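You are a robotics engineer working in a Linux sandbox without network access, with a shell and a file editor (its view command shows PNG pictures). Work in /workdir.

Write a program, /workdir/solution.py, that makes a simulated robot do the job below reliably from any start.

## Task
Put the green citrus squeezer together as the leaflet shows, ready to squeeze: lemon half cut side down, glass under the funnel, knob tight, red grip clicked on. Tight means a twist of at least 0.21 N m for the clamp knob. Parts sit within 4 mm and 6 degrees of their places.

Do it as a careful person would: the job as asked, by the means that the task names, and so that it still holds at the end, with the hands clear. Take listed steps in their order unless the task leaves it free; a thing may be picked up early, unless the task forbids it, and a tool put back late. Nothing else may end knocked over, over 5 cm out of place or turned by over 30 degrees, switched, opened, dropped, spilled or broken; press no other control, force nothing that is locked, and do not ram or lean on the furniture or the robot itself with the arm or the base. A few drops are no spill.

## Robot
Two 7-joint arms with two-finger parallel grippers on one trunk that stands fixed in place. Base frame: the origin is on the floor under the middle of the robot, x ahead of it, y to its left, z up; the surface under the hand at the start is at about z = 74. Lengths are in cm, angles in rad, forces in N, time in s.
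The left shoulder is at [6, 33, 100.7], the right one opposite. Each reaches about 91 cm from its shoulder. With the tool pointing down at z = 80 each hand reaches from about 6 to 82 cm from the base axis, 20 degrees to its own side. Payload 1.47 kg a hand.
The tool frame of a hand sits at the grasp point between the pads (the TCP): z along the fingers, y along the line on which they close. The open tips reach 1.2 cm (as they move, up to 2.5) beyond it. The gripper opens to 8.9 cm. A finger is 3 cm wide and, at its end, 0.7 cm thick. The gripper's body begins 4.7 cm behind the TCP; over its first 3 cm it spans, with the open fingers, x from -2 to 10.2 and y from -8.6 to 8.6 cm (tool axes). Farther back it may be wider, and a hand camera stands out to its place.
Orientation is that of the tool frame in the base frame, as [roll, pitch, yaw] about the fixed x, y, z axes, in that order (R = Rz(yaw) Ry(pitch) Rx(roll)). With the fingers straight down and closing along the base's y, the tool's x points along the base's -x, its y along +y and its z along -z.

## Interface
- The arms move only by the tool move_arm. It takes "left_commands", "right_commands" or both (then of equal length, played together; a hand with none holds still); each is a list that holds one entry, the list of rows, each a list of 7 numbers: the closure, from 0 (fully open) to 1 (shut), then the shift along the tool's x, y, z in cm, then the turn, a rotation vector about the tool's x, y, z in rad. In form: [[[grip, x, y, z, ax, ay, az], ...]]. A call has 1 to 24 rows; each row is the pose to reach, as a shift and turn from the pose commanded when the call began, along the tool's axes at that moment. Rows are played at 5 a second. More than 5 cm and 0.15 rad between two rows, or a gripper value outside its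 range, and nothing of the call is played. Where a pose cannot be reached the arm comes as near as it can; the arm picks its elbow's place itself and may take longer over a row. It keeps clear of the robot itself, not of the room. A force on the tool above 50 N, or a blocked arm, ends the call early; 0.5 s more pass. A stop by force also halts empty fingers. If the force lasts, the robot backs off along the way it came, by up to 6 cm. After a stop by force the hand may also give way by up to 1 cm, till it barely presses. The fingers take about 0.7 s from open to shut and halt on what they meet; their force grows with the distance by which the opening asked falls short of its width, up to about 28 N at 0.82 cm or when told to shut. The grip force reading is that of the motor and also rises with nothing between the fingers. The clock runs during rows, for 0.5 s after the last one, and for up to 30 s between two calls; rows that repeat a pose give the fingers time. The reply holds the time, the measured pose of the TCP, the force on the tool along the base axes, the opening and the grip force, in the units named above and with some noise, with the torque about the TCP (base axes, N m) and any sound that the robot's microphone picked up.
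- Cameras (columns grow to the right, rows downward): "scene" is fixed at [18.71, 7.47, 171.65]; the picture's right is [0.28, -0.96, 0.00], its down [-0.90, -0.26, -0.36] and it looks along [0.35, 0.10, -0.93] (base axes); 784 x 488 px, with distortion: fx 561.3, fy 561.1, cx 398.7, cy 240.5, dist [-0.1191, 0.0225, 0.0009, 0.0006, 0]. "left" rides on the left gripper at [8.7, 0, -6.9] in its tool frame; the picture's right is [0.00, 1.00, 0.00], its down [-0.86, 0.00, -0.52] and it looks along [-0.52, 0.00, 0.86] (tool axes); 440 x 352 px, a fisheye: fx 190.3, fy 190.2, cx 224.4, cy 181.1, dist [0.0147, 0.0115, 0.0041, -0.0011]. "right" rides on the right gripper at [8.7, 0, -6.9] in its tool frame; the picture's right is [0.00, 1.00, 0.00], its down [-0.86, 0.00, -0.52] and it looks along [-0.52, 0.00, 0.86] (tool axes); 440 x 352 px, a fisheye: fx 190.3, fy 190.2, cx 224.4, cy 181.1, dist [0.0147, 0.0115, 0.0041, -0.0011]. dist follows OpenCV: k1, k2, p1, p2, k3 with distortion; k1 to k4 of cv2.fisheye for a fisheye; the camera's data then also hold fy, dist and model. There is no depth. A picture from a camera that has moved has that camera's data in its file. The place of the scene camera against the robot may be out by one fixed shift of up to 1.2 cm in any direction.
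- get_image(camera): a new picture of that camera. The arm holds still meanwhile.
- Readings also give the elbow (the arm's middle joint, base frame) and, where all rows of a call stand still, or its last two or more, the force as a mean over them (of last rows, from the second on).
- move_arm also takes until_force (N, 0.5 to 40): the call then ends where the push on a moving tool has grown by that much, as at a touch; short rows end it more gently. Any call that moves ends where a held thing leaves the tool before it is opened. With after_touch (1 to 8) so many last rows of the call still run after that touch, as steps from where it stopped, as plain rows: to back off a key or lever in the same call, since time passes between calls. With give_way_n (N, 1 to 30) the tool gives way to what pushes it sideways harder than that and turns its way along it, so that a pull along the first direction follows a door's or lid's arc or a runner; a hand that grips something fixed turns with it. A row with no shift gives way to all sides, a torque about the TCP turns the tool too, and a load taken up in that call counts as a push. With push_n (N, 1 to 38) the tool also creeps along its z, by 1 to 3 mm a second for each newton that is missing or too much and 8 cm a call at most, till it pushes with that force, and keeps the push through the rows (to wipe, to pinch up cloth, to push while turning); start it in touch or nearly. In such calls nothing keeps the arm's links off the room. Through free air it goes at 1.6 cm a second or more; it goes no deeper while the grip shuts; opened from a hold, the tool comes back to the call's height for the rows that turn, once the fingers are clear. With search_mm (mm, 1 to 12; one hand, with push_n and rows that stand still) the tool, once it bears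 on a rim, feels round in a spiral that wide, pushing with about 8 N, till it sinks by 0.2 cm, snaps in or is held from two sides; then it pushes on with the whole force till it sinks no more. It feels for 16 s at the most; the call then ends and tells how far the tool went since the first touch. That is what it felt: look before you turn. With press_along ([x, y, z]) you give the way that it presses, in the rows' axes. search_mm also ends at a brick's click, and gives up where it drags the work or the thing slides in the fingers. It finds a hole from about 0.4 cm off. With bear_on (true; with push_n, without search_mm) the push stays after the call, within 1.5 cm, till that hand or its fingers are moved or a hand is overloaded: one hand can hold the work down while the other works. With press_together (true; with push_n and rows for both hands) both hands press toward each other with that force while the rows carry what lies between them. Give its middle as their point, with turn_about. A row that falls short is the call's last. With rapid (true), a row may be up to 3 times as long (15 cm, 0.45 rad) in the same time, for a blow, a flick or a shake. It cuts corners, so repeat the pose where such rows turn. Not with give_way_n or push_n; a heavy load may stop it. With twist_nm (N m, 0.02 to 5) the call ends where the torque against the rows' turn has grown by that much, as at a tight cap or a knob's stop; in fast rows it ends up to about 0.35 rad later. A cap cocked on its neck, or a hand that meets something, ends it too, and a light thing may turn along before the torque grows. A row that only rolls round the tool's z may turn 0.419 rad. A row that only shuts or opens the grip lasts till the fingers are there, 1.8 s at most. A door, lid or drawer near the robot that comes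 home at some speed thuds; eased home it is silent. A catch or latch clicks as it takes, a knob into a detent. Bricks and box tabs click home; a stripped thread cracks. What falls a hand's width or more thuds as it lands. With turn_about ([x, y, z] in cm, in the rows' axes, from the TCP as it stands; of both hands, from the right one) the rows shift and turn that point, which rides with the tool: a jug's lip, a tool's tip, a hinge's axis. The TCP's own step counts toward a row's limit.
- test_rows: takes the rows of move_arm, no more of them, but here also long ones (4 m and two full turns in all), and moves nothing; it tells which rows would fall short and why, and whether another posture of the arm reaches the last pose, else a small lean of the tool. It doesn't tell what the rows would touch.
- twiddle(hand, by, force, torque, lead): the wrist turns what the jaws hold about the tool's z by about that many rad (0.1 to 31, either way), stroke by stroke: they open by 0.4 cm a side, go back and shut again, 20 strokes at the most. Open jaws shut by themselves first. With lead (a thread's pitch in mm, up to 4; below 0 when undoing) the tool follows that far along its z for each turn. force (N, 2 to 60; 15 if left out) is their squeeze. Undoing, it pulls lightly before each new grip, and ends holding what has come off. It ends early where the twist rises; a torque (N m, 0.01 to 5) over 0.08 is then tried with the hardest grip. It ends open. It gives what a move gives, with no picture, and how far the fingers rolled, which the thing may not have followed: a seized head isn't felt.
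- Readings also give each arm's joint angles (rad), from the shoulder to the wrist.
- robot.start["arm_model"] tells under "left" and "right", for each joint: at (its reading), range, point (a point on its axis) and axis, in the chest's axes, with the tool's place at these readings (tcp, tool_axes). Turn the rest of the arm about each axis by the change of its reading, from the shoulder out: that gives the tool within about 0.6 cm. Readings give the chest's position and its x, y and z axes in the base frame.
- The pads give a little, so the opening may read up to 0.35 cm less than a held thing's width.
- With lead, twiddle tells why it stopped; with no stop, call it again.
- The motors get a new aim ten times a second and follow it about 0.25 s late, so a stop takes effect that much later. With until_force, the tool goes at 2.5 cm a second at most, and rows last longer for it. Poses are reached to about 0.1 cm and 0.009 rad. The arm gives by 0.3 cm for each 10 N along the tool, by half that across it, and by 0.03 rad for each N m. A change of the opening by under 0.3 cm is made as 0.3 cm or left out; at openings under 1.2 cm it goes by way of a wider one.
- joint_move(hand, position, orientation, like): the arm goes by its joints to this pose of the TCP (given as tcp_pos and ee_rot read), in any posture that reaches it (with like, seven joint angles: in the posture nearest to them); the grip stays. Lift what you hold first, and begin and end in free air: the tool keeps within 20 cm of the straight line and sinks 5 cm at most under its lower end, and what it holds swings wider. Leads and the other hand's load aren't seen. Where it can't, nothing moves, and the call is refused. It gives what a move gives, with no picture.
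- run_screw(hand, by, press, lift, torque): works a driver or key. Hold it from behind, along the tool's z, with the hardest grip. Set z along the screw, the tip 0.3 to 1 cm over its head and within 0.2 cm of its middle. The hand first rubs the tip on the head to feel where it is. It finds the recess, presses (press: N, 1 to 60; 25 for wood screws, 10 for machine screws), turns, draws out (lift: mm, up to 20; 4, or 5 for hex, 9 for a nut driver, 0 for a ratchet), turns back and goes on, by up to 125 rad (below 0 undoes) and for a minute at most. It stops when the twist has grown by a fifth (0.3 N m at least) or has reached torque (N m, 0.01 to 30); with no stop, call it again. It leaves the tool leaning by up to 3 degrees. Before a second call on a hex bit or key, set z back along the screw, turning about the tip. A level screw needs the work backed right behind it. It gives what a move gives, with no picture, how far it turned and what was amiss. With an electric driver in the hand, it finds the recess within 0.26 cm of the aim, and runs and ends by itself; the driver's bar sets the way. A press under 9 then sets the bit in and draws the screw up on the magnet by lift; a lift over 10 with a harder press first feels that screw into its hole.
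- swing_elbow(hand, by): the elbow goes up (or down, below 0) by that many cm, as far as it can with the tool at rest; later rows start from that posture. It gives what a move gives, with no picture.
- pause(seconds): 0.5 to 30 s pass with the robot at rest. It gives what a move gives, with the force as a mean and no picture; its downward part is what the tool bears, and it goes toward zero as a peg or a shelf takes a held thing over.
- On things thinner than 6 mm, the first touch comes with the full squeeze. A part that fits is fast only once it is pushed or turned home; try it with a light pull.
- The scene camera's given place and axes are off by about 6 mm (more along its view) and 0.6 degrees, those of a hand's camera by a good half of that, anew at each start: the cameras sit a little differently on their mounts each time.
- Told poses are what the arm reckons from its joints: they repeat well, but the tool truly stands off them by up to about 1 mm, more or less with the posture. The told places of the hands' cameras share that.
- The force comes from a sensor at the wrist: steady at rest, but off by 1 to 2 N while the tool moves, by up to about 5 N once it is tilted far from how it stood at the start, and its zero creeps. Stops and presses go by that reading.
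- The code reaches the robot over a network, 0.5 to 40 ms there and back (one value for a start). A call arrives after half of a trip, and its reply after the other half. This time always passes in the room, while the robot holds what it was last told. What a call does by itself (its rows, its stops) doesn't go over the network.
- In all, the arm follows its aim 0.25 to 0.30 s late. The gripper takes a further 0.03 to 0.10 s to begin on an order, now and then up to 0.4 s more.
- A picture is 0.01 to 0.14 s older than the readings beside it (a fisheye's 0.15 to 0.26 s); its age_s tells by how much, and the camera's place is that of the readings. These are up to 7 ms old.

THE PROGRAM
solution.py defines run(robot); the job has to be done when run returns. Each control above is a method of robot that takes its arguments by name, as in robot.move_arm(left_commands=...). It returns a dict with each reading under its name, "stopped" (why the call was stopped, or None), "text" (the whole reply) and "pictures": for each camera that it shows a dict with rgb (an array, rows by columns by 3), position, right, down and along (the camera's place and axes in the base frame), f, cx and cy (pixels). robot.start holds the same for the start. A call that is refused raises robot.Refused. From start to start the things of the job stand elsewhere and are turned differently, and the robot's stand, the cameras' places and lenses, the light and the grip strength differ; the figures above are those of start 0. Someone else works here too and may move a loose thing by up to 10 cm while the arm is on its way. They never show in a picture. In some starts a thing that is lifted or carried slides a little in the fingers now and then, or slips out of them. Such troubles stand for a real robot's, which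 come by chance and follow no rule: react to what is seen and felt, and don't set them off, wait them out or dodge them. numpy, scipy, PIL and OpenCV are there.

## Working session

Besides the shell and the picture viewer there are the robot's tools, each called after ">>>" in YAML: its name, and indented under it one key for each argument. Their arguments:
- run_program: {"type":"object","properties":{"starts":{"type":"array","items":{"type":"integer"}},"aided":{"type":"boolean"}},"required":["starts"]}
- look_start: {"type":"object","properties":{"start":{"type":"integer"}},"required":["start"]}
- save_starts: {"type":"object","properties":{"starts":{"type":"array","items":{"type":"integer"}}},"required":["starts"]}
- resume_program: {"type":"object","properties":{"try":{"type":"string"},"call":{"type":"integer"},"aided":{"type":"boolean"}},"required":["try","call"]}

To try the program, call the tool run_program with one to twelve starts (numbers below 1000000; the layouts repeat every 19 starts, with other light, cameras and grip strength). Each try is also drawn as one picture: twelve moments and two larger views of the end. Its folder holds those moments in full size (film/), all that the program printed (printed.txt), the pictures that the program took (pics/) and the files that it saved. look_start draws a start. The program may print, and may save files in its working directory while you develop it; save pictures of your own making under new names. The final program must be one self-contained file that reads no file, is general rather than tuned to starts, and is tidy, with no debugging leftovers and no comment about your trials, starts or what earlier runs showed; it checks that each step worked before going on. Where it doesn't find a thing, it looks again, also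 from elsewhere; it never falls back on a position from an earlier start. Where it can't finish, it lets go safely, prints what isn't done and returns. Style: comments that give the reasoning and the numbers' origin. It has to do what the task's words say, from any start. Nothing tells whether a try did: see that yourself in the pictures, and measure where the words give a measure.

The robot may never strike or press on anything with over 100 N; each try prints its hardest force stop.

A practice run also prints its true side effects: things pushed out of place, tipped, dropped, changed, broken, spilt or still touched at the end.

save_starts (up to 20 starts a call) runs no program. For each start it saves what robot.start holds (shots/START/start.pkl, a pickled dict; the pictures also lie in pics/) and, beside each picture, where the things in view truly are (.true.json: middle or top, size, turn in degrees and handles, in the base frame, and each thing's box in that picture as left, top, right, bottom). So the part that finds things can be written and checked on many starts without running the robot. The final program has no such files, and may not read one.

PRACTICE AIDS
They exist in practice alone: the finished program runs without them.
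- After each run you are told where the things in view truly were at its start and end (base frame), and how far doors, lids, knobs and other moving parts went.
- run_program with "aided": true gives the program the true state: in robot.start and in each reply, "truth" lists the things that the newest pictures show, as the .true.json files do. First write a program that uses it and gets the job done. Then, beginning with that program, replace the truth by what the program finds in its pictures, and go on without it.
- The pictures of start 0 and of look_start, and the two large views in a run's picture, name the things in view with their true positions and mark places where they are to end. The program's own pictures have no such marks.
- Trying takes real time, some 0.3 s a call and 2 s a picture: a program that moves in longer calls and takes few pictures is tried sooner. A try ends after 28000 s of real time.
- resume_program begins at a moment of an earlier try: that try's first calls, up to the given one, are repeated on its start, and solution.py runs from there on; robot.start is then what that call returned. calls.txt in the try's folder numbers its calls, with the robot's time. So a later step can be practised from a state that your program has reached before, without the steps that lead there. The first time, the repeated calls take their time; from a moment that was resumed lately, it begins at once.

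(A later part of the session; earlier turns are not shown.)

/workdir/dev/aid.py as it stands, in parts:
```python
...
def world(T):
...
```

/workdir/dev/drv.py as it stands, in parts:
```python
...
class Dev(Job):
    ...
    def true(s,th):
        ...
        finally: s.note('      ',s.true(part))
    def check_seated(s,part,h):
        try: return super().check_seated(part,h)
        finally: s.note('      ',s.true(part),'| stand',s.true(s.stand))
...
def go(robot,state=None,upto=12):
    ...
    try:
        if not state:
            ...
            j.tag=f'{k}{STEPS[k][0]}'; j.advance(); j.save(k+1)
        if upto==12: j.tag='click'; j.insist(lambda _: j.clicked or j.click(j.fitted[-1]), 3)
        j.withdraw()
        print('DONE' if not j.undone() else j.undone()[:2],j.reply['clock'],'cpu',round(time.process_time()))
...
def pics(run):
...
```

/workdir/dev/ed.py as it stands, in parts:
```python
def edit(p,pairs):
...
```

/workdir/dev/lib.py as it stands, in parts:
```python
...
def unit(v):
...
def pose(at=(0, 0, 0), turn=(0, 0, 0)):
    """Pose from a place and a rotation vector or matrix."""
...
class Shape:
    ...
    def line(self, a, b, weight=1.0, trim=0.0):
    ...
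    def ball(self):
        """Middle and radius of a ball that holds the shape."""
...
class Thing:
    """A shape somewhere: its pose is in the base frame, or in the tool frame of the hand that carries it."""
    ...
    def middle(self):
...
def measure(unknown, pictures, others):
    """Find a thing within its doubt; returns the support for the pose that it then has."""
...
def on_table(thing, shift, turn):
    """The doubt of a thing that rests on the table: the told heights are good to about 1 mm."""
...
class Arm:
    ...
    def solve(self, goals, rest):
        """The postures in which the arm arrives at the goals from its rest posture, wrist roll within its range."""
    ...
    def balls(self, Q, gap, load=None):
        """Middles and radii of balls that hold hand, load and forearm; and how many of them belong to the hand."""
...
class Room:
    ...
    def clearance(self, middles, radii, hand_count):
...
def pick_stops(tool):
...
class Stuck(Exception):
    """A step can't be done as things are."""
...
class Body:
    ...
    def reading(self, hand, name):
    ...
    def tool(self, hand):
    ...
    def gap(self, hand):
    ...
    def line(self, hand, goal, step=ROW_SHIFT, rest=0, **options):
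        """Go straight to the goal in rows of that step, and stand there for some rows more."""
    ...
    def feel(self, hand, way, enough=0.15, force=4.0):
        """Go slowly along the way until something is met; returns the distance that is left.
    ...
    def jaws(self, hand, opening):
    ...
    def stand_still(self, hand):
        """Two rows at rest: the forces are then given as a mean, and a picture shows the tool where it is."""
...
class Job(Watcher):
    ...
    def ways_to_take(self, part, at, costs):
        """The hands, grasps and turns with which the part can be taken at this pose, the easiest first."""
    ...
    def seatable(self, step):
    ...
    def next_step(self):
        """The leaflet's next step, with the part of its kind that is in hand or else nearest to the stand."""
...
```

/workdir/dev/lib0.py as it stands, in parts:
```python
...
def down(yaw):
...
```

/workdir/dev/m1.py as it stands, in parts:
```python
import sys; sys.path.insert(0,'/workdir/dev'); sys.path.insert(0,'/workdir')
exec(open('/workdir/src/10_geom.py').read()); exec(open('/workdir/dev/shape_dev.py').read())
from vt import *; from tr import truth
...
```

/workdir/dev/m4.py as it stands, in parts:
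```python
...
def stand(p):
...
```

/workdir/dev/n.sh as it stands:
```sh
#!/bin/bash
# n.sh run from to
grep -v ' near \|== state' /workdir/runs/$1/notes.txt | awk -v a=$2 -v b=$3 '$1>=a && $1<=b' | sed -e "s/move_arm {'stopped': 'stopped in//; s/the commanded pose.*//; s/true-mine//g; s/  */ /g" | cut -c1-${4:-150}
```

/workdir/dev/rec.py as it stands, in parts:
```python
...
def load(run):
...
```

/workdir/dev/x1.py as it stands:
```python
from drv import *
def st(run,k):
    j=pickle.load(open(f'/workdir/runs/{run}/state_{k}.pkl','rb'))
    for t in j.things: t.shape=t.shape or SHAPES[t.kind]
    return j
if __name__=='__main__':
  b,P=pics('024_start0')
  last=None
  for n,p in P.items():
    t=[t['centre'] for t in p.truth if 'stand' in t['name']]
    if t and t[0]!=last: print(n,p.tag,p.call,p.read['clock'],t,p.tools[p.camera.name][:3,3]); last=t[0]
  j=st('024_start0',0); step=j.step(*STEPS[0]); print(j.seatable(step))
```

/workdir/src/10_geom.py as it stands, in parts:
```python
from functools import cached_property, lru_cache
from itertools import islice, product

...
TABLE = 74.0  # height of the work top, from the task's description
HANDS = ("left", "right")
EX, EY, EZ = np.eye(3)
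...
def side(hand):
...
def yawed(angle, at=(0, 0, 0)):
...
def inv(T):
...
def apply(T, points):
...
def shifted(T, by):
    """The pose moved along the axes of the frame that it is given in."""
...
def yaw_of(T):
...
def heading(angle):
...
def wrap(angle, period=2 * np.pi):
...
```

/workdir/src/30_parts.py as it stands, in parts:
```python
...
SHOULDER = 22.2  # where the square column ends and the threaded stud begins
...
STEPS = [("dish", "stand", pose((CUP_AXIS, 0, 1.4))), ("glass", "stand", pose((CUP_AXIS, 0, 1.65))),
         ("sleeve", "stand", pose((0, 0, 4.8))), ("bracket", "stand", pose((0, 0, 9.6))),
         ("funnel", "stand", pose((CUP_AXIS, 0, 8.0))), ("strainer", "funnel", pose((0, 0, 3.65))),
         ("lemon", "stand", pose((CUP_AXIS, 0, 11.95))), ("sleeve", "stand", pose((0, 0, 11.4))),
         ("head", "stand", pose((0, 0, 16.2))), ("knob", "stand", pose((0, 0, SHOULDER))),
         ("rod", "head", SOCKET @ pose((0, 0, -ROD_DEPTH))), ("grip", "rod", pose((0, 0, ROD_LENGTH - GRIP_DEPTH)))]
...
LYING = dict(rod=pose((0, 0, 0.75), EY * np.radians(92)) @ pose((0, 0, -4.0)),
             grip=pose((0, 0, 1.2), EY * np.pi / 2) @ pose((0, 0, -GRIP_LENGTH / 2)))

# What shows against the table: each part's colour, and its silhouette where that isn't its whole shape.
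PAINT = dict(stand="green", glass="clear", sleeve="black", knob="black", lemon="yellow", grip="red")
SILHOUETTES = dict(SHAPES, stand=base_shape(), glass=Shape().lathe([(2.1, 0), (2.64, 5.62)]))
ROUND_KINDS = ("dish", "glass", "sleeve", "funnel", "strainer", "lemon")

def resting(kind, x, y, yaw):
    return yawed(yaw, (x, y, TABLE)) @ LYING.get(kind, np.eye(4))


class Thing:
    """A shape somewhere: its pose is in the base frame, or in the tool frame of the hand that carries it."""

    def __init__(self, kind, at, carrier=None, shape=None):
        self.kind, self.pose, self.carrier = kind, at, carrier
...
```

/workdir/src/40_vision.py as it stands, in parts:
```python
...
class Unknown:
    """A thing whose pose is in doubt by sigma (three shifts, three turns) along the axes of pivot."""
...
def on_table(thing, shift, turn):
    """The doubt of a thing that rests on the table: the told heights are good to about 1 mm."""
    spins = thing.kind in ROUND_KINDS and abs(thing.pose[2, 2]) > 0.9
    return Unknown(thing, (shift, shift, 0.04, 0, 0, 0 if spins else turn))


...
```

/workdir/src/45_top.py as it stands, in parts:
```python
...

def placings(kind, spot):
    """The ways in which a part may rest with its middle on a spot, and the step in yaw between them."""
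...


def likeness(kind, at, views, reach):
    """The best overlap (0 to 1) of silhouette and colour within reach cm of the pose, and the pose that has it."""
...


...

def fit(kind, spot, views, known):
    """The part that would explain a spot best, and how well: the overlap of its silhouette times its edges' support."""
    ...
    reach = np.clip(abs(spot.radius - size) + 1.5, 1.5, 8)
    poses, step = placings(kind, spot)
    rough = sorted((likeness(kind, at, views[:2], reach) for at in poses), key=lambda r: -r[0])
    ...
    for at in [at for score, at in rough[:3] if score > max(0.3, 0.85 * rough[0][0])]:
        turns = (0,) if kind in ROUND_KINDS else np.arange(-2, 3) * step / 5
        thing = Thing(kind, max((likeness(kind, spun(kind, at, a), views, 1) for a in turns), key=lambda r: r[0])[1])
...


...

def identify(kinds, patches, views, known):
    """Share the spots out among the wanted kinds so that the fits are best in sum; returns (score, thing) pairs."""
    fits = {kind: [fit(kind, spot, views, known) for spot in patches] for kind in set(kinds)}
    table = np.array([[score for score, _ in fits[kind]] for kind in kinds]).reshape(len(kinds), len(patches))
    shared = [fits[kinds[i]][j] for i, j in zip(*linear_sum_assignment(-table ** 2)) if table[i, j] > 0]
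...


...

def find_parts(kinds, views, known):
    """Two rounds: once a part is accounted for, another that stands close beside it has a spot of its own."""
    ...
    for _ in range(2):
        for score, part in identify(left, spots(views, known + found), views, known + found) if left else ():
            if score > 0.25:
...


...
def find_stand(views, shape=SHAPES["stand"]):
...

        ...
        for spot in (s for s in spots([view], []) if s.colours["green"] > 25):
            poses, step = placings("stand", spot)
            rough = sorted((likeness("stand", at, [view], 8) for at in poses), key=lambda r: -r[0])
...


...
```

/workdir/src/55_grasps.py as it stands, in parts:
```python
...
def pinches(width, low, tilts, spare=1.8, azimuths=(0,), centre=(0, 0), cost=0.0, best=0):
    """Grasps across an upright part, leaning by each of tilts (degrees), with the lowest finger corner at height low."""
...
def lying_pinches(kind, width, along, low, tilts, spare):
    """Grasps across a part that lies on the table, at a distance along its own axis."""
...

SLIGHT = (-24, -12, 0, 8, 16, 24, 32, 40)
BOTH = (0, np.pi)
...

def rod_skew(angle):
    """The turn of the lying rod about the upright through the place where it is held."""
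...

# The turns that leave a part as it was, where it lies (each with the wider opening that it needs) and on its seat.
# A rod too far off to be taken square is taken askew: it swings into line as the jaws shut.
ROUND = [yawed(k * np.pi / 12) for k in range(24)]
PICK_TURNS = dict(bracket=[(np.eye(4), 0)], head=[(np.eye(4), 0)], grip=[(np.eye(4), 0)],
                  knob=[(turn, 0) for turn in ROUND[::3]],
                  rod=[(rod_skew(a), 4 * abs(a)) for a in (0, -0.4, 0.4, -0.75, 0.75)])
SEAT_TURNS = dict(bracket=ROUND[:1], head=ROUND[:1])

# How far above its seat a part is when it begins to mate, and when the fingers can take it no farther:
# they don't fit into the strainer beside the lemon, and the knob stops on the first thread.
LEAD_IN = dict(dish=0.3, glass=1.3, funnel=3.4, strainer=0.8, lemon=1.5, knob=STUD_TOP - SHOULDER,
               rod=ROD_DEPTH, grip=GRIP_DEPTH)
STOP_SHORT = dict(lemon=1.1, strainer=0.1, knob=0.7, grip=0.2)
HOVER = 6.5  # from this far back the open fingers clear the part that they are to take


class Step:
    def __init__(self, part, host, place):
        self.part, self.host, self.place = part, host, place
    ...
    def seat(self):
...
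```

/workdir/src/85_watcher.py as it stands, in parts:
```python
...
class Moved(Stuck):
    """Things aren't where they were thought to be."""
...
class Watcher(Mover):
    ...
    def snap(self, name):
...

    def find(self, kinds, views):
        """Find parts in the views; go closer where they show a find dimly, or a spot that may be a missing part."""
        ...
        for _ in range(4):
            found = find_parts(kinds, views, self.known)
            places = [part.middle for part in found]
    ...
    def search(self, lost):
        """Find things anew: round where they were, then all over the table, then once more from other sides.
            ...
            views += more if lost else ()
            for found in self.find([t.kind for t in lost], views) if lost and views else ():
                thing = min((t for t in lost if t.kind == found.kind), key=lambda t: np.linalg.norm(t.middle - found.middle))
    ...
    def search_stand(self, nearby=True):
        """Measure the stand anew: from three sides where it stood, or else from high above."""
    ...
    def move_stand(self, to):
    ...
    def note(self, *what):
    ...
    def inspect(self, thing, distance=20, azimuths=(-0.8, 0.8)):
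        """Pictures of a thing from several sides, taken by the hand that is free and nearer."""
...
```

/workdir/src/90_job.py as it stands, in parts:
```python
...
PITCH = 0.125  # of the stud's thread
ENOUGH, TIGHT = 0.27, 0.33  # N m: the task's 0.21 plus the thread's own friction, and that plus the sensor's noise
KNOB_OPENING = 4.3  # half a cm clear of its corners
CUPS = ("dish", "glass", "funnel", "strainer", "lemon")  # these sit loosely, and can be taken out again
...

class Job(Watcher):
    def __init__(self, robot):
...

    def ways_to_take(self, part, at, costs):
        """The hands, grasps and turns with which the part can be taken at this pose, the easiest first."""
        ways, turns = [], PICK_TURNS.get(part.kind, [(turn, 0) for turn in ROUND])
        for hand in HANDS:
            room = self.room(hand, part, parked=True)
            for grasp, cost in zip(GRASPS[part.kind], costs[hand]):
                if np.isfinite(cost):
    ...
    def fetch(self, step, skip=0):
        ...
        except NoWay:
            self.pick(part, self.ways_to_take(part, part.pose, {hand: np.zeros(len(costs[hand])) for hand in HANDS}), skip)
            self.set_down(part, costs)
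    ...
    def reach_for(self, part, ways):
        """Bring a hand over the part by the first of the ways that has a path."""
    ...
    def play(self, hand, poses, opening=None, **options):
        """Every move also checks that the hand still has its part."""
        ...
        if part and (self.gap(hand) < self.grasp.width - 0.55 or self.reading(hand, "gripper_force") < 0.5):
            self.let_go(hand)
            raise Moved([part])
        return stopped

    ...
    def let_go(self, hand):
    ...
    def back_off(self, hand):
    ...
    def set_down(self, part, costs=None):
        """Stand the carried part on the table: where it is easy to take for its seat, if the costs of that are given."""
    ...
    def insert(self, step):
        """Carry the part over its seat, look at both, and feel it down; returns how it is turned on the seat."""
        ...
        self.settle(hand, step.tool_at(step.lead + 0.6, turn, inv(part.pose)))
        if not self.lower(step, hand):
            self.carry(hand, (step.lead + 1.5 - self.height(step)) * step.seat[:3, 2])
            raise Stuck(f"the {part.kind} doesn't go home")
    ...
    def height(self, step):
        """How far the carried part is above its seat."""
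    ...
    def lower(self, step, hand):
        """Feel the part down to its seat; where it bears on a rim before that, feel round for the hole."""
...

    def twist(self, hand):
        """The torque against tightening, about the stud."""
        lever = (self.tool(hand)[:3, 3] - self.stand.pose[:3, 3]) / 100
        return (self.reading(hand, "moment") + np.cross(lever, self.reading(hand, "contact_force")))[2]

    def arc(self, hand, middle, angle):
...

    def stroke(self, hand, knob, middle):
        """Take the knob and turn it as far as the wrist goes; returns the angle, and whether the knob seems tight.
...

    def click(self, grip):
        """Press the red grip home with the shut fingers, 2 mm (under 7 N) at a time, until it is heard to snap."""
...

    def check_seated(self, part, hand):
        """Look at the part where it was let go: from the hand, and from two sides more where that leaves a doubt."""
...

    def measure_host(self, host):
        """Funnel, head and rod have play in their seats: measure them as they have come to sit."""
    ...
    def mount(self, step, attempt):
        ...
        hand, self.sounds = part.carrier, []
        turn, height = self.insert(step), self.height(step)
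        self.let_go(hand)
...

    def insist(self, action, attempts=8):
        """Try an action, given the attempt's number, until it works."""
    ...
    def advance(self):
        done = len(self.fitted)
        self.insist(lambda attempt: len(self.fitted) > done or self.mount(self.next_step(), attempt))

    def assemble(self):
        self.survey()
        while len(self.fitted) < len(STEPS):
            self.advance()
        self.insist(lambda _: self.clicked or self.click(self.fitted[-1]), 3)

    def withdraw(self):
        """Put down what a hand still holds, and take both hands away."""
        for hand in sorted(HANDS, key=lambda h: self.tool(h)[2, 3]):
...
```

View /workdir/runs/028_start51/film.png

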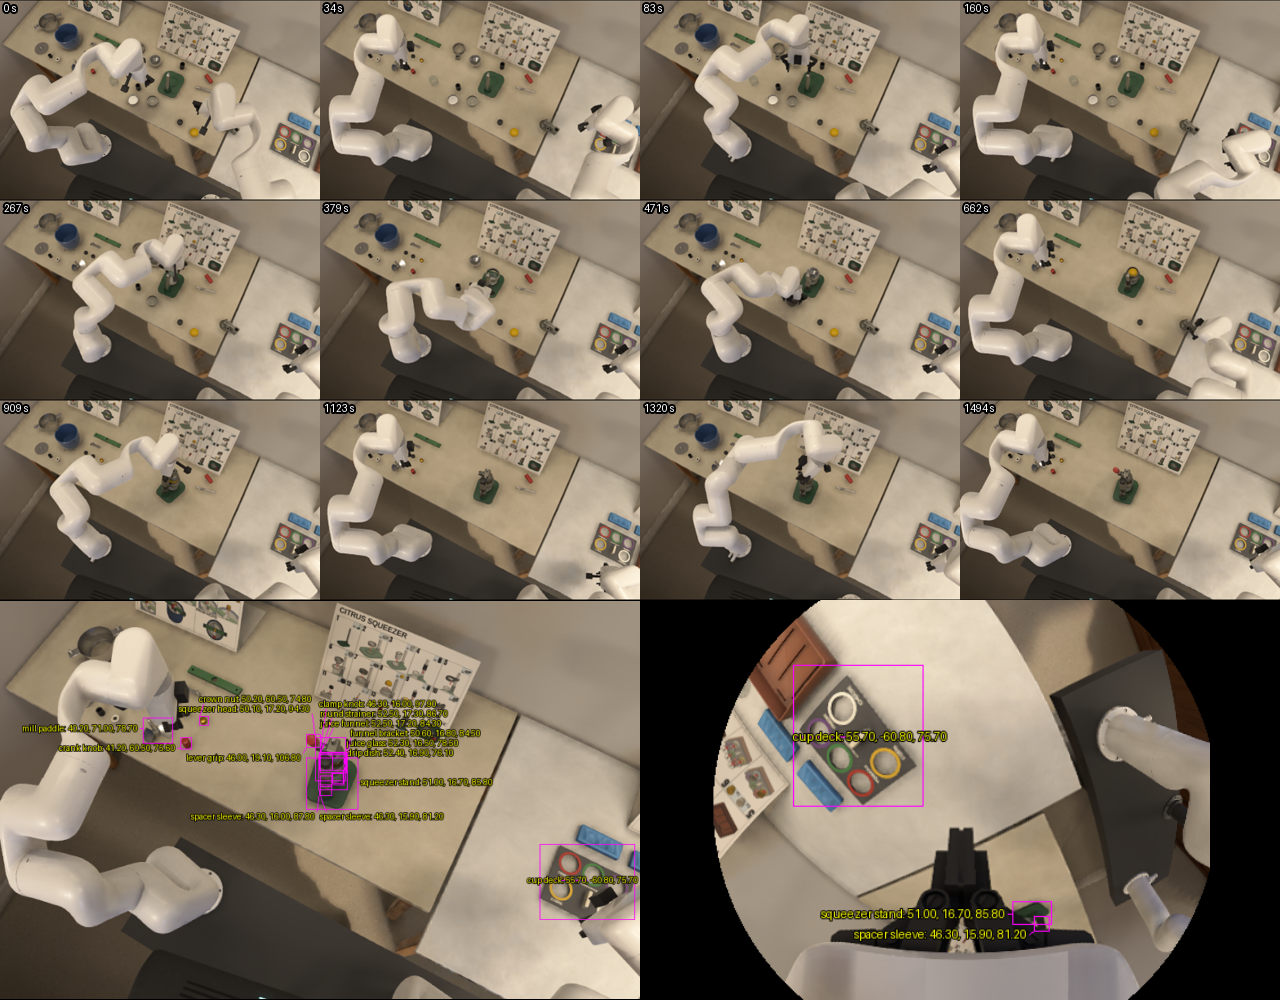

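```bash
cd /workdir && dev/n.sh 028_start54 178 245 130 | grep -v '>>'; for s in 48 49 50 51 52 53 55; do grep -h -A1 ' seated [23] ' runs/028_start$s/notes.txt | grep -v '^--' | sed -e 's/true-mine//; s/| stand.*//; s/yaw [^ ]*//' | awk '{$1="";$2="";$3=""; printf "%s", $0}' | sed 's/  */ /g; s/seated/\n/g' | tr '\n' ';'; echo; done
```

```text
 182 p46 464 host funnel 2 0.72 [-0.01 -0.19 0.04 | -0.5 0.9 0.0]
 184 p46 473 reach strainer right 3 28 [52.97 -12.67 83.53] tilt 8.02
 185 p47 473 hover strainer 0.72 [-0.05 0.02 0.01 | -0.0 0.0 0.0]
 185 p47 473 [-0.08 0.10 -0.12] yaw -112.0 tilt 0
 189 p47 482 closed strainer 6.24 27.60
 193 p49 484 hold 150.55 151.34 [-0.00 0.00 -0.00 | -0.1 0.1 0.0] [0.00 0.00 -0.00]
 193 p49 484 [-0.10 -0.02 -0.03] yaw -112.0 tilt 0
 196 p50 493 hold 135.05 134.57 [0.01 0.00 -0.01 | 0.0 0.2 -0.0] [0.01 0.00 -0.01]
 196 p50 493 [0.11 0.06 -0.10] yaw 77.0 tilt 1
 196 p50 493 stand 0.67 0.71 179.77 [-0.06 0.01 -0.01]
 201 p50 499 lowered 0.54 [-0.10 0.30 0.10]
 202 p50 510 searched [-0.26 0.17 0.28 | 0.1 -0.9 -58.5] 
 202 p50 510 lowered 0.28 [-0.50 1.30 1.40]
 205 p51 512 seated 1 0.54 [-0.15 -0.03 -0.20] 4.31
 213 p53 539 seated 3 0.68 [-0.02 -0.09 0.33] 17.78
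 213 p53 539 [-0.04 0.08 -0.09] yaw 78.0 tilt 18 | stand [0.01 0.07 -0.25] yaw -82.0 tilt 0
 213 p53 539 TROUBLE the strainer sits askew None []
 222 p56 564 restand 3 0.63 [0.06 0.05 0.00]
 229 p58 587 host funnel 2 0.70 [-0.10 -0.11 0.16 | -1.3 -0.1 -0.0]
 233 p58 608 reach strainer left 3 28 [52.89 5.59 94.82] tilt 26.08
 234 p59 608 hover strainer 0.67 [-0.09 0.03 0.06 | -0.0 -0.0 0.0]
 234 p59 608 [0.06 0.06 -0.12] yaw 78.0 tilt 18
 238 p59 617 closed strainer 6.24 28.10
 242 p60 621 TROUBLE the strainer not where expected None []
 ; 3 0.61 [0.27 -0.12 -0.02] 1.87 [0.20 -0.07 -0.08] tilt 2 ; 3 0.67 [-0.06 -0.04 0.03] 1.99 [0.04 -0.01 -0.02] tilt 2 ; 3 0.79 [-0.19 -0.00 0.03] 0.00 [-0.11 0.04 0.17] tilt 2 ; 3 0.61 [0.14 0.03 -0.03] 0.00 [0.18 -0.00 -0.15] tilt 22
 ; 3 0.37 [0.05 -0.07 0.00] 0.00 [0.04 -0.11 -0.06] tilt 0 ; 3 0.74 [-0.13 -0.02 0.15] 2.07 [-0.12 -0.06 0.06] tilt 3 ; 3 0.71 [0.01 -0.15 0.09] 0.00 [-0.02 -0.12 0.22] tilt 3
 ; 3 0.74 [-0.05 0.11 -0.06] 2.37 [-0.03 0.09 0.04] tilt 2 ; 3 0.79 [-0.02 -0.00 0.04] 0.00 [-0.01 0.03 0.26] tilt 2 ; 3 0.52 [0.12 -0.32 0.01] 0.00 [0.12 -0.35 0.04] tilt 1 ; 3 0.14 [-0.15 -0.06 -0.02] 0.00 [-5.29 -11.34 0.00] tilt 0 ; 3 0.69 [-0.01 -0.20 0.17] 0.00 [-0.07 -0.16 0.16] tilt 22
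 ; 3 0.72 [0.13 0.00 0.03] 1.92 [0.14 -0.00 -0.06] tilt 2 ; 3 0.63 [-0.04 -0.04 0.09] 0.00 [0.04 -0.08 0.18] tilt 2 ; 3 0.70 [0.09 -0.01 0.09] 0.00 [0.07 -0.10 -0.01] tilt 2 ; 3 0.22 [0.73 -0.00 0.06] 0.00 >> move_arm {'stopped': 'stopped in row 9 (left hand): the force on the tool passed its limit at 59 N (the readings are from after the stop); the commanded pose is now the measured one', 'stops so far': '1, the hardest at 59 N', 'stopped in row 9 (left hand)': 'the force ; 3 0.75 [-0.21 0.01 0.18] 0.00 [-0.19 0.01 -0.01] tilt 22
 ; 3 0.72 [0.02 0.00 0.12] 2.00 [0.08 0.00 0.10] tilt 2 ; 3 0.73 [0.04 0.07 0.09] 0.00 [0.02 0.03 0.26] tilt 2
 ; 3 0.66 [-0.05 -0.09 0.08] 0.00 [-0.04 -0.03 -0.05] tilt 0 ; 3 0.71 [0.12 -0.03 0.10] 2.00 [0.06 -0.04 -0.02] tilt 2 ; 3 0.76 [0.05 0.06 0.09] 0.00 [-0.04 0.17 0.16] tilt 2 ; 3 0.62 [-0.29 -0.33 -0.18] 0.00 [-0.32 -0.35 -0.16] tilt 22
 ; 3 0.65 [0.24 -0.15 0.00] 1.45 [0.12 -0.10 -0.03] tilt 2 ; 3 0.75 [-0.15 0.01 0.14] 2.14 [-0.14 -0.01 0.06] tilt 2 ; 3 0.77 [-0.01 0.03 0.08] 0.00 [-0.09 0.01 0.22] tilt 2 ; 3 0.57 [0.25 0.08 -0.17] 0.00 [0.15 -0.02 -0.21] tilt 22
```

```bash
cd /workdir/dev && cat > x3.py <<'E'
from x1 import *
import sys
j=st(sys.argv[1],int(sys.argv[2])); s=j.next_step(); costs=j.seatable(s); print({h:c.round(1) for h,c in costs.items()})
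k=s.part.kind
print(p6(s.part.pose),[ (t.kind,t.middle.round(1)) for t in j.things if t.kind in('leaflet','stand')], len(j.others.shape.skin), j.wall)
print([(h,GRASPS[k].index(g)) for h,g,_,_ in j.ways_to_take(s.part,s.part.pose,costs)])
turns=[t for t,_ in PICK_TURNS.get(k,[(t,0) for t in ROUND])]
for h in HANDS:
  room=j.room(h,s.part,parked=True); arm=j.arms[h]
  for i,g in enumerate(GRASPS[k]):
    R=[]
    for n,t in enumerate(turns):
        T=np.array(pick_stops(s.part.pose@t@g.at)); Q,e=arm.solve(T,j.rest[h]); R.append((e.max(),arm.room(Q).min(),room.clearance(*arm.balls(Q,g.opening)).min(),n))
    b=max(R,key=lambda r:min(-r[0]*3+.1,r[1]*10,r[2])); print(h,i,'err %.2f slack %.2f clear %.2f turn %d'%b)
E
export OMP_NUM_THREADS=1 OPENBLAS_NUM_THREADS=1; python x3.py 028_start56 5
```

```text
{'left': array([0.8, 0.8, 1.2, 0.8, 0.8, 0.8, 0.9]), 'right': array([0.8, 0.8, 1.2, 0.9, 0.8, 0.8, 0.9])}
[78.02  2.6  73.96  0.   -0.   -0.  ] [('stand', array([63.2,  5.1, 86.1])), ('leaflet', array([93. ,  4.1, 87.5]))] 4516 104.00842918593237
[]
left 0 err 0.00 slack 0.48 clear -0.63 turn 8
left 1 err 0.91 slack 0.12 clear -2.32 turn 9
left 2 err 4.99 slack -0.24 clear -1.93 turn 11
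left 3 err 1.93 slack 0.03 clear -2.75 turn 22
left 4 err 0.24 slack -0.02 clear -1.18 turn 20
left 5 err 0.00 slack 0.48 clear -0.63 turn 20
left 6 err 0.00 slack 0.67 clear -0.89 turn 20
right 0 err 0.00 slack 0.48 clear -0.35 turn 14
right 1 err 2.32 slack 0.10 clear 0.52 turn 14
right 2 err 6.84 slack -0.15 clear -0.27 turn 6
right 3 err 3.40 slack -0.04 clear 0.04 turn 2
right 4 err 1.06 slack -0.04 clear 0.89 turn 2
right 5 err 0.00 slack -0.04 clear -0.35 turn 2
right 6 err 0.03 slack 0.01 clear 1.48 turn 5
```

```bash
cd /workdir && dev/n.sh 028_start54 238 243 200; sed -n '239,243p' runs/028_start54/calls.txt | cut -c1-200; cd dev; cat > y3.py <<'E'
from drv import *
import glob
res={}
for run in sorted(r.split('/')[-1] for r in glob.glob('/workdir/runs/02[68]*')):
    b,P=pics(run); prev=None
    for n,p in P.items():
        ld=[t for t in p.loads if t.carrier==p.camera.name]
        if ld and prev is not None and not prev.loads and ld[0].kind in ROUND_KINDS+('knob',):
            t=ld[0]; T=p.tools[t.carrier]; at=T@t.pose
            u=[np.array(u['centre']) for u in p.truth if NAMES.get(u['name'])==t.kind]
            if u and at[2,3]<75:
                c=min(u,key=lambda c:np.linalg.norm(c-at[:3,3])); ex=unit(T[:3,0]*(1,1,0)); ey=T[:3,1]
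                g=Thing(t.kind,at.copy()); oth=[x for x in p.things if x is not t]
                measure(on_table(g,.15,.05),[p],oth)
                g2=Thing(t.kind,at.copy()); measure(on_table(g2,.15,.05),[p,prev],oth)
                res.setdefault(t.kind,[]).append([(c-at[:3,3])@ex,(c-at[:3,3])@ey,(c-g.pose[:3,3])@ex,(c-g2.pose[:3,3])@ex,at[2,3]-74])
        prev=p
for k,r in res.items():
    r=np.array(r); print(k,len(r),'mean',r.mean(0).round(2),'sd',r.std(0).round(2))
print(np.array(res['strainer'])[:,[0,2]].T.round(2))
E
export OMP_NUM_THREADS=1 OPENBLAS_NUM_THREADS=1; python y3.py
```

```text
 238 p59 617 closed strainer 6.24 28.10
 241 p60 619 >> row 7 (left hand): the held thing left the tool; 
 242 p60 621 TROUBLE the strainer not where expected None []
239 617.6 s move_arm
240 617.6 s get_image
241 619.4 s move_arm
242 620.8 s move_arm
243 622.9 s move_arm
dish 19 mean [0.04 0.   0.09 0.03 0.07] sd [0.08 0.04 0.06 0.09 0.05]
glass 20 mean [-0.07  0.02  0.01 -0.01  0.06] sd [0.12 0.06 0.05 0.06 0.05]
sleeve 35 mean [-0.    0.   -0.15 -0.13  0.06] sd [0.1  0.04 0.08 0.08 0.06]
funnel 19 mean [ 0.03 -0.    0.12  0.08 -0.03] sd [0.08 0.04 0.07 0.08 0.05]
strainer 17 mean [-0.02 -0.02 -0.04 -0.05  0.06] sd [0.1  0.04 0.09 0.08 0.06]
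lemon 16 mean [ 0.57 -0.16  0.57  0.59  0.03] sd [2.07 0.63 2.07 2.09 0.04]
knob 15 mean [ 0.03 -0.01  0.05  0.05  0.02] sd [0.08 0.04 0.07 0.07 0.04]
[[ 0.06 -0.06  0.04 -0.11 -0.06 -0.03 -0.04  0.02  0.01  0.17 -0.09 -0.3   0.04  0.04  0.03 -0.15  0.05]
 [-0.06 -0.06  0.08 -0.16 -0.04 -0.05 -0.02  0.08 -0.02  0.09 -0.1  -0.27  0.02 -0.02 -0.02 -0.04 -0.05]]
```

```bash
cd /workdir && ls shots | tr '\n' ' '; ls shots/3 shots/3/pics; cat dev/mv.py; grep -h "not where expected" runs/02[68]*/printed.txt | wc -l; python3 - <<'E'
import json
print(json.load(open('/workdir/shots/3/pics/000_scene.true.json'))if 0 else open('/workdir/shots/3/pics/000_scene.true.json').read()[:500])
E
```

```text
0 1 10 11 12 13 14 15 16 17 18 2 3 4 5 6 7 8 9 shots/3:
pics
start.pkl

shots/3/pics:
000_left.json
000_left.png
000_left.true.json
000_right.json
000_right.png
000_right.true.json
000_scene.json
000_scene.png
000_scene.true.json
from drv import *
import glob
for d in sorted(glob.glob(f'/workdir/runs/{sys.argv[1]}*')):
    run=os.path.basename(d); b,P=pics(run); last={}; prev=None
    for n,p in P.items():
        for t in p.truth or []:
            k=NAMES.get(t['name'])
            if k and k!='sleeve':
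                if k in last and k not in p.tag and k not in last[k][2] and np.linalg.norm(np.subtract(last[k][0],t['centre']))>1.5 and not any(k in q.tag for m,q in P.items() if last[k][1]<=m<=n):
                    h=p.camera.name; print(run,k,'p',last[k][1],n,p.tag,'clock',p.read['clock'],last[k][0],t['centre'],'tcp',prev.tools[h][:3,3].round(0),p.tools[h][:3,3].round(0))
                last[k]=(t['centre'],n,p.tag)
        prev=p
28
{"time_s": 0.0, "things": [{"name": "squeezer stand", "centre": [65.0, 10.1, 85.8], "size": [12.7, 15.4, 23.7], "yaw": -102.0, "tilt": 0, "foot_top_z": [74.0, 97.7], "box": [379, 138, 444, 252]}, {"name": "drip dish", "centre": [46.9, 1.6, 74.7], "size": [6.0, 6.0, 1.4], "yaw": -159.0, "tilt": 0, "foot_top_z": [74.0, 75.4], "box": [445, 283, 475, 314]}, {"name": "juice glass", "centre": [73.0, 25.7, 76.8], "size": [5.2, 5.1, 5.6], "yaw": 48.0, "tilt": 0, "foot_top_z": [74.0, 79.6], "box": [324, 
```

```bash
cd /workdir && cat > /tmp/e4.py <<'E'
import sys; sys.path.insert(0,'/workdir/dev')
from ed import edit
edit('src/30_parts.py',[
('''

# What shows against the table:''','''

def tipped(foot, shoulder):
    """How a round part lies that has fallen over onto two of its edges, each given as (radius, z)."""
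    at = pose(turn=EY * np.arctan2(shoulder[1] - foot[1], shoulder[0] - foot[0]))
    return shifted(at, -apply(at, (foot[0], 0, foot[1]))[2] * EZ)


# The tall and the top-heavy parts may fall over when they slip from the fingers.
FALLEN = dict(sleeve=[tipped((1.42, 0), (1.42, 4.76))], glass=[tipped((2.13, 0.1), (2.64, 5.62))],
              funnel=[tipped((1.27, 0), (3.0, 2.28)), tipped((3.02, 2.2), (3.5, 4.38))])

# What shows against the table:'''),
('''def resting(kind, x, y, yaw):
    return yawed(yaw, (x, y, TABLE)) @ LYING.get(kind, np.eye(4))
''','''def resting(kind, x, y, yaw):
    return yawed(yaw, (x, y, TABLE)) @ LYING.get(kind, np.eye(4))


def spins(kind, at):
    """Whether a turn about the upright leaves the part as it is."""
    return kind in ROUND_KINDS and at[2, 2] > 0.9
'''),
])
edit('src/40_vision.py',[('''    spins = thing.kind in ROUND_KINDS and abs(thing.pose[2, 2]) > 0.9
    return Unknown(thing, (shift, shift, 0.04, 0, 0, 0 if spins else turn))
''','''    return Unknown(thing, (shift, shift, 0.04, 0, 0, 0 if spins(thing.kind, thing.pose) else turn))
''')])
edit('src/45_top.py',[
(('def placings(','def likeness('),'''def placings(kind, spot, rest):
    """The ways in which a part may rest like that with its middle on a spot, and the step in yaw between them."""
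    period = dict(grip=np.pi, rod=np.pi, sleeve=np.pi, knob=np.pi / 4).get(kind, 2 * np.pi)
    count = 1 if spins(kind, rest) else int(np.ceil(period / dict(rod=0.21, knob=1).get(kind, 0.4)))
    poses = [yawed(k * period / count, TABLE * EZ) @ rest for k in range(count)]
    return [shifted(at, (spot.middle - apply(at, SILHOUETTES[kind].ball[0])) * (1, 1, 0)) for at in poses], period / count


'''),
('def fit(kind, spot, views, known):','def fit(kind, rest, spot, views, known):'),
('poses, step = placings(kind, spot)','poses, step = placings(kind, spot, rest)'),
('turns = (0,) if kind in ROUND_KINDS else','turns = (0,) if spins(kind, rest) else'),
('placings("stand", spot)','placings("stand", spot, np.eye(4))'),
(('def identify(','    table = np.array(['),'''def identify(kinds, patches, views, known, dropped):
    """Share the spots out among the wanted kinds so that the fits are best in sum; returns (score, thing) pairs."""
    fits = {}
    for kind in set(kinds):
        rests = [LYING.get(kind, np.eye(4))] + FALLEN.get(kind, []) * dropped
        fits[kind] = [max((fit(kind, rest, spot, views, known) for rest in rests), key=lambda f: f[0]) for spot in patches]
'''),
('def find_parts(kinds, views, known):','def find_parts(kinds, views, known, dropped):'),
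('views, known + found) if left else ():','views, known + found, dropped) if left else ():'),
])
edit('src/85_watcher.py',[
('def find(self, kinds, views):','def find(self, kinds, views, dropped=False):'),
('find_parts(kinds, views, self.known)','find_parts(kinds, views, self.known, dropped)'),
('self.find([t.kind for t in lost], views) if','self.find([t.kind for t in lost], views, dropped=True) if'),
])
edit('src/55_grasps.py',[
(('SLIGHT = (','def rod_skew'),'''TILTS = (-60, -48, -36, -30, -24, -18, -12, 0, 8, 16, 24, 28, 32, 36, 40, 50)
EVEN_TILTS = (-54, -45, *range(-36, 37, 6))
BOTH = (0, np.pi)
ROD_HOLD = 7.6  # on the long end; a rod that lies the other way round has its collar there
# Parts that go down the column are held so far from the side that the palm passes it:
# at 38 degrees with the camera on the low side, at 58 with the camera on the high side.
# A sleeve that has fallen over is taken less deep, so that the fingers stay off the table.
# The lemon is taken low, where it is steep; high only to get it out of the strainer again.
# The widths are those that the jaws read.
GRASPS = dict(
    dish=pinches(5.94, 0.35, TILTS, 2.2),
    glass=pinches(5.12, 3.7, TILTS, 2.2),
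    sleeve=pinches(2.87, 1.9, (38, 42, 48, 24, 0, -24), best=38) + pinches(2.87, 1.9, (-58, -64), best=-58, cost=0.5)
    + pinches(2.87, 1.9, (42, 52, 64), centre=(-0.45, 0), cost=2) + pinches(2.87, 1.9, (-58, -70), centre=(0.3, 0), cost=2),
    bracket=pinches(2.7, 0.15, (37, 40, 24, 12, 0, -12, -24, -36, -48), azimuths=BOTH, best=37)
    + pinches(2.7, 0.15, (-58,), azimuths=BOTH, best=-58, cost=0.5),
    funnel=pinches(7.02, 3.6, TILTS, 1.8),
    strainer=pinches(6.23, 0.75, TILTS, 2.0),
    lemon=pinches(4.52, 0.5, TILTS, 2.5) + pinches(3.85, 1.55, (0, 12, 24), 2.0, cost=5),
    head=pinches(2.7, 3.0, EVEN_TILTS, 1.4, BOTH),
    knob=pinches(3.1, 0.45, (0, 12, 24, 36), 2.0) + pinches(3.1, 0.45, (-12, -24, -36, -48), 2.0, cost=2),
    rod=lying_pinches("rod", 1.0, ROD_HOLD, 0.12, EVEN_TILTS, 2.2),
    grip=lying_pinches("grip", 2.37, 3.4, 0.3, EVEN_TILTS, 2.0))


'''),
(('# The turns that leave a part as it was','SEAT_TURNS ='),'''ROUND = [yawed(k * np.pi / 12) for k in range(24)]


def pick_turns(kind, at):
    """The turns that leave a part as it was where it lies, each with the wider opening that it needs."""
    if kind == "rod":  # too far off to be taken square, it is taken askew and swings into line as the jaws shut
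        return [(rod_skew(a), 4 * abs(a)) for a in (0, -0.4, 0.4, -0.75, 0.75)]
    turns = ROUND[::3] if kind == "knob" else ROUND[:1]
    if kind in ROUND_KINDS:  # once it has fallen over, the jaws have to shut level
        turns = ROUND if at[2, 2] > 0.9 else ROUND[::12]
    if kind == "sleeve" and not spins(kind, at):
        turns = turns + [pose((0, 0, 4.76), np.pi * EY) @ turn for turn in turns]
    return [(turn, 0) for turn in turns]


'''),
])
edit('src/90_job.py',[
('''    def ways_to_take(self, part, at, costs):
        """The hands, grasps and turns with which the part can be taken at this pose, the easiest first."""
        ways, turns = [], PICK_TURNS.get(part.kind, [(turn, 0) for turn in ROUND])
''','''    def ways_to_take(self, part, at, costs=None):
        """The hands, grasps and turns that take the part at this pose, the easiest first; costs are those at its seat."""
        ways, turns = [], pick_turns(part.kind, at)
'''),
('zip(GRASPS[part.kind], costs[hand]):','zip(GRASPS[part.kind], costs[hand] if costs else repeat(0)):'),
('self.ways_to_take(part, part.pose, {hand: np.zeros(len(costs[hand])) for hand in HANDS}), skip)','self.ways_to_take(part, part.pose), skip)'),
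('''        if not self.lower(step, hand):
''','''        if not (self.ease_in if part.kind == "strainer" else self.lower)(step, hand):
'''),
('''    def twist(self, hand):
        """The torque against tightening, about the stud."""
        lever = (self.tool(hand)[:3, 3] - self.stand.pose[:3, 3]) / 100
        return (self.reading(hand, "moment") + np.cross(lever, self.reading(hand, "contact_force")))[2]
''','''    def torque(self, hand, about):
        """The torque on the tool about a point, in N m."""
        lever = (self.tool(hand)[:3, 3] - about) / 100
        return self.reading(hand, "moment") + np.cross(lever, self.reading(hand, "contact_force"))

    def ease_in(self, step, hand):
        """The strainer has 1 mm of play, and swings between the pads when one side bears on the funnel's rim.

        So it goes down by about 1 mm at a time, and where it bears, the torque tells which way to shift it.
        """
        self.stand_still(hand)
        foot, axis = step.seat[:3, 3] + step.lead * EZ, step.seat[:3, 2]
        idle, unloaded = self.torque(hand, foot), self.reading(hand, "contact_force")[2]
        way = (step.lead - self.height(step)) * axis
        for _ in range(24):
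            self.line(hand, shifted(self.tool(hand), way), rest=2)
            bears = self.reading(hand, "contact_force")[2] - unloaded > 1.0
            self.note("eased", inv(step.seat) @ self.tool(hand) @ step.part.pose, self.reading(hand, "contact_force")[2] - unloaded, self.torque(hand, foot) - idle)
            if self.height(step) < (0.25 if bears else 0.05):
                return True
            way = 0.05 * axis - 0.1 * unit(np.cross(EZ, self.torque(hand, foot) - idle)) if bears else -0.13 * axis
        return False

    # ---- the knob

    def twist(self, hand):
        """The torque against tightening, about the stud."""
        return self.torque(hand, self.stand.pose[:3, 3])[2]
'''),
(('    def stroke(self','    def click('),'''    def stroke(self, hand, knob):
        """Take the knob and turn it as far as the wrist goes; returns the angle, and whether the knob seems tight.

        The hand bears down with 3 to 6 N, which starts the thread and keeps the stand from rocking and turning along.
        The stop by twist overshoots and turns back, so it only serves to tell that the knob has come down: from there
        it goes by 0.08 rad (0.07 N m) at a time, and the twist is read at rest.
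        """
        idle, unloaded, middle = self.twist(hand), self.reading(hand, "contact_force")[2], knob.pose[:3, 3]
        self.jaws(hand, 0)
        start, room, turned = self.tool(hand), self.free_arc(hand, knob, middle, 1), 0.0
        for _ in range(80):
            if room - turned < 0.1:
                break
            light = self.reading(hand, "contact_force")[2] - unloaded < 4 and self.tool(hand)[2, 3] > start[2, 3] - 0.2
            rows = [shifted(at, -0.1 * light * EZ) for at in self.arc(hand, middle, 0.08 if self.wary else room - turned)]
            if self.wary:
                self.play(hand, rows)
            elif self.play(hand, rows, twist_nm=0.12):
                self.wary = 8
            self.stand_still(hand)
            turned, twist = wrap(-yaw_of(self.tool(hand) @ inv(start)) - room / 2) + room / 2, self.twist(hand) - idle
            self.wary, self.strained = 8 if twist > 0.1 else max(self.wary - 1, 0), self.strained + (twist > ENOUGH)
            self.note("   twist", turned, twist, self.gap(hand), self.wary, self.reading(hand, "contact_force"))
            if twist > TIGHT or (twist > ENOUGH and self.strained > 4):
                return turned, True
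        return turned, False

    def swing_back(self, hand, knob):
        """Take the open jaws back by whole flats, and centre them on the knob as the views from both ends show it.

        The stand creeps by a mm or so with each stroke; a hand that kept its old circle would rock it ever more.
        """
        pictures = [self.snap(hand)]
        back = np.floor(self.free_arc(hand, knob, knob.pose[:3, 3], -1) / (np.pi / 4)) * np.pi / 4
        if back:
            rows = self.arc(hand, knob.pose[:3, 3], -back)
            self.play(hand, rows + rows[-1:] * 2)
            pictures.append(self.snap(hand))
        seen = Thing("knob", yawed(yaw_of(self.tool(hand) @ inv(self.grasp.at)), knob.pose[:3, 3]))
        doubt = Unknown(seen, (0.15, 0.15, 0.07, 0, 0, 0.08))
        score = measure(doubt, pictures, [t for t in self.things if t is not knob])
        self.note("knob", back, score, doubt.x[[0, 1, 2, 5]], seen.pose[2, 3] - TABLE - SHOULDER, self.reading(hand, "contact_force"), self.true(seen))
        if score < 0.3:
            raise Moved([self.stand])
        self.move_stand(shifted(self.stand.pose, doubt.x[:3] * (1, 1, 0)))
        knob.pose, self.jolted = seen.pose, True
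        self.line(hand, knob.pose @ self.grasp.at, rest=2)

    def screw(self, hand, knob):
        """Turn the knob down in strokes; the stud has about six turns of thread, so ten are too many."""
        self.wary = self.strained = turned = 0
        self.stand_still(hand)
        while turned < 63 and not self.tight:
            self.swing_back(hand, knob)
            angle, tight = self.stroke(hand, knob)
            twist, turned = self.twist(hand), turned + max(angle, 0.5)
            self.jaws(hand, KNOB_OPENING)
            self.stand_still(hand)
            knob.pose[2, 3] = max(knob.pose[2, 3] - PITCH * angle / (2 * np.pi), self.stand.pose[2, 3] + SHOULDER - 0.05)
            self.note("   opened", turned, twist - self.twist(hand))
            # It is the knob that resists if the twist goes with the grip, and it is tight only when it is down.
            self.tight = tight and twist - self.twist(hand) > ENOUGH - 0.03 and knob.pose[2, 3] < TABLE + SHOULDER + 0.35

    def tighten(self, attempt):
        """The first attempt finds the fingers still round the knob."""
        knob = self.fitted[-1]
        hand = min(HANDS, key=lambda h: np.linalg.norm(self.tool(h)[:3, 3] - knob.middle))
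        if attempt:
            self.search_stand()
            hand, self.grasp, turn = self.reach_for(knob, self.ways_to_take(knob, knob.pose))
            self.feel(hand, (knob.pose @ turn @ self.grasp.at)[:3, 3] - self.tool(hand)[:3, 3])
        try:
            self.screw(hand, knob)
        finally:
            self.jaws(hand, KNOB_OPENING)
            self.back_off(hand)
        if not self.tight:
            raise Stuck("the knob doesn't get tight")

    # ---- the red grip

'''),
(('    def check_seated(','    def measure_host('),'''    def check_seated(self, part, pictures):
        """Look at the part on its seat: in the pictures at hand, and from two sides more where they leave a doubt."""
        _, score, shift, lean = self.seen_on_seat(part, pictures)
        if score > 0.42 and shift < 0.3 and lean < 0.075 and part.kind not in ("strainer", "lemon"):
            return
        seen, score, shift, lean = self.seen_on_seat(part, pictures + self.inspect(part))
        if score < 0.28:
            self.fitted.remove(part)
            if self.search([part]) or not pictures:
                raise Stuck(f"the {part.kind} has fallen off")
            self.fitted.append(part)  # it is nowhere else, and the hand felt it go home
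            self.things.append(part)
        elif part.kind in CUPS and (shift > 0.36 or lean > 0.09) and self.reseated.count(part) < 2:
            # The limits are 4 mm and 6 degrees; the bracket itself droops by 2.
            self.fitted.remove(part)
            self.reseated.append(part)
            part.pose = seen.pose
            raise Stuck(f"the {part.kind} sits askew")

'''),
(('        turn, height = self.insert(step)','    def insist('),'''        turn = self.insert(step)
        self.let_go(hand)
        self.fitted.append(part)
        if part.kind != "knob":
            part.pose = step.seat @ turn
            self.back_off(hand)
            self.check_seated(part, [self.snap(hand)])

    def recover(self, trouble):
        """Make the state known again before a step is tried anew."""
        if isinstance(trouble, Slipped):
            step = self.next_step()
            if np.linalg.norm((step.part.pose - step.seat)[:2, 3]) < 2 and step.part.kind != "knob":
                step.part.pose = step.seat  # it may well have fallen into place
                self.fitted.append(step.part)
                return self.check_seated(step.part, [])
        if isinstance(trouble, Moved):
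            self.search(trouble.things)
        elif not isinstance(trouble, Nudged):
            for part in [t for t in self.loose if t.carrier]:
                self.set_down(part, self.seatable(self.next_step()))

'''),
('''        self.insist(lambda attempt: len(self.fitted) > done or self.mount(self.next_step(), attempt))
''','''        self.insist(lambda attempt: len(self.fitted) > done or self.mount(self.next_step(), attempt))
        if self.fitted[-1].kind == "knob":
            self.insist(self.tighten, 3)
        elif self.fitted[-1].kind == "grip":
            self.insist(lambda _: self.clicked or self.click(self.fitted[-1]), 3)
'''),
('''        self.insist(lambda _: self.clicked or self.click(self.fitted[-1]), 3)

    def withdraw''','''
    def withdraw'''),
('''            self.let_go(hand)
            raise Moved([part])
''','''            self.let_go(hand)
            raise Slipped([part])
'''),
('''class Job(Watcher):''','''class Slipped(Moved):
    """A part has left the fingers."""


class Job(Watcher):'''),
])
edit('src/10_geom.py',[('islice, product','islice, product, repeat')])
edit('dev/drv.py',[("        if upto==12: j.tag='click'; j.insist(lambda _: j.clicked or j.click(j.fitted[-1]), 3)\n",""),
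('''    def check_seated(s,part,h):
        try: return super().check_seated(part,h)''','''    def check_seated(s,part,p):
        try: return super().check_seated(part,p)''')])
E
python3 /tmp/e4.py && dev/mk.sh && cd dev && cat > y4.py <<'E'
# reachability over layouts, with displaced parts
from drv import *
import json,glob
def setup(s):
    st=pickle.load(open(f'/workdir/shots/{s}/start.pkl','rb'))
    class R: start=st
    j=Job(R); T=[]
    for f in ('scene','left','right'):
        for t in json.load(open(f'/workdir/shots/{s}/pics/000_{f}.true.json'))['things']:
            if not any(u['name']==t['name'] and u['centre']==t['centre'] for u in T): T.append(t)
    things,pts,j.wall=world(T); sh=Shape(); sh.skin=pts; sh.points=np.zeros((1,3)); j.others=Thing('other',np.eye(4),shape=sh)
    j.things=things+[j.others]; j.stand=[t for t in things if t.kind=='stand'][0]; return j
rng=np.random.default_rng(int(sys.argv[1])); N=int(sys.argv[2])
for s in map(int,sys.argv[3:]):
    j=setup(s); out=[]; t0=time.process_time()
    for k in range(12):
        if not any(t.kind==STEPS[k][0] for t in j.loose): out.append(f'{STEPS[k][0]}:hidden'); th=Thing(STEPS[k][0],resting(STEPS[k][0],30,-60,0)); j.things.append(th); st=j.next_step()
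        else:
            st=j.next_step(); p=st.part; costs=j.seatable(st); base=p.pose; res=''
            oth=cKDTree(np.vstack([apply(t.pose,t.shape.skin)[:,:2] for t in j.things if t is not p]))
            for n in range(N+1):
                for _ in range(100):
                    at=shifted(base,heading(rng.uniform(0,7))*rng.uniform(4,10)) if n else base
                    if not n or (oth.query(apply(at,p.shape.skin)[:,:2])[0].min()>1.5 and apply(at,p.shape.ball[0])[0]>34): break
                res+='.' if j.ways_to_take(p,at,costs) else 'r' if j.ways_to_take(p,at) else 'X%s'%apply(at,p.shape.ball[0])[:2].round().astype(int)
            if res.strip('.'): out.append(f'{p.kind}:{res}')
        st.part.pose=st.seat; j.fitted.append(st.part)
    print(s,*out,round(time.process_time()-t0),flush=True)
E
export OMP_NUM_THREADS=1 OPENBLAS_NUM_THREADS=1; (python y4.py 0 4 0 1 2 3 4 5 6 7 8 9 > /tmp/a.txt 2>&1 & python y4.py 0 4 10 11 12 13 14 15 16 17 18 >/tmp/b.txt 2>&1; wait); cat /tmp/a.txt /tmp/b.txt
```

```text
0 30
1 rod:...r. 28
2 31
3 26
4 head:..X[79 14]X[77 13]. 29
5 32
6 bracket:rr... 32
7 25
8 27
9 28
10 30
11 bracket:rrrrr 33
12 29
13 30
14 31
15 bracket:.r.r. 30
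16 29
17 29
18 bracket:....r 25
```

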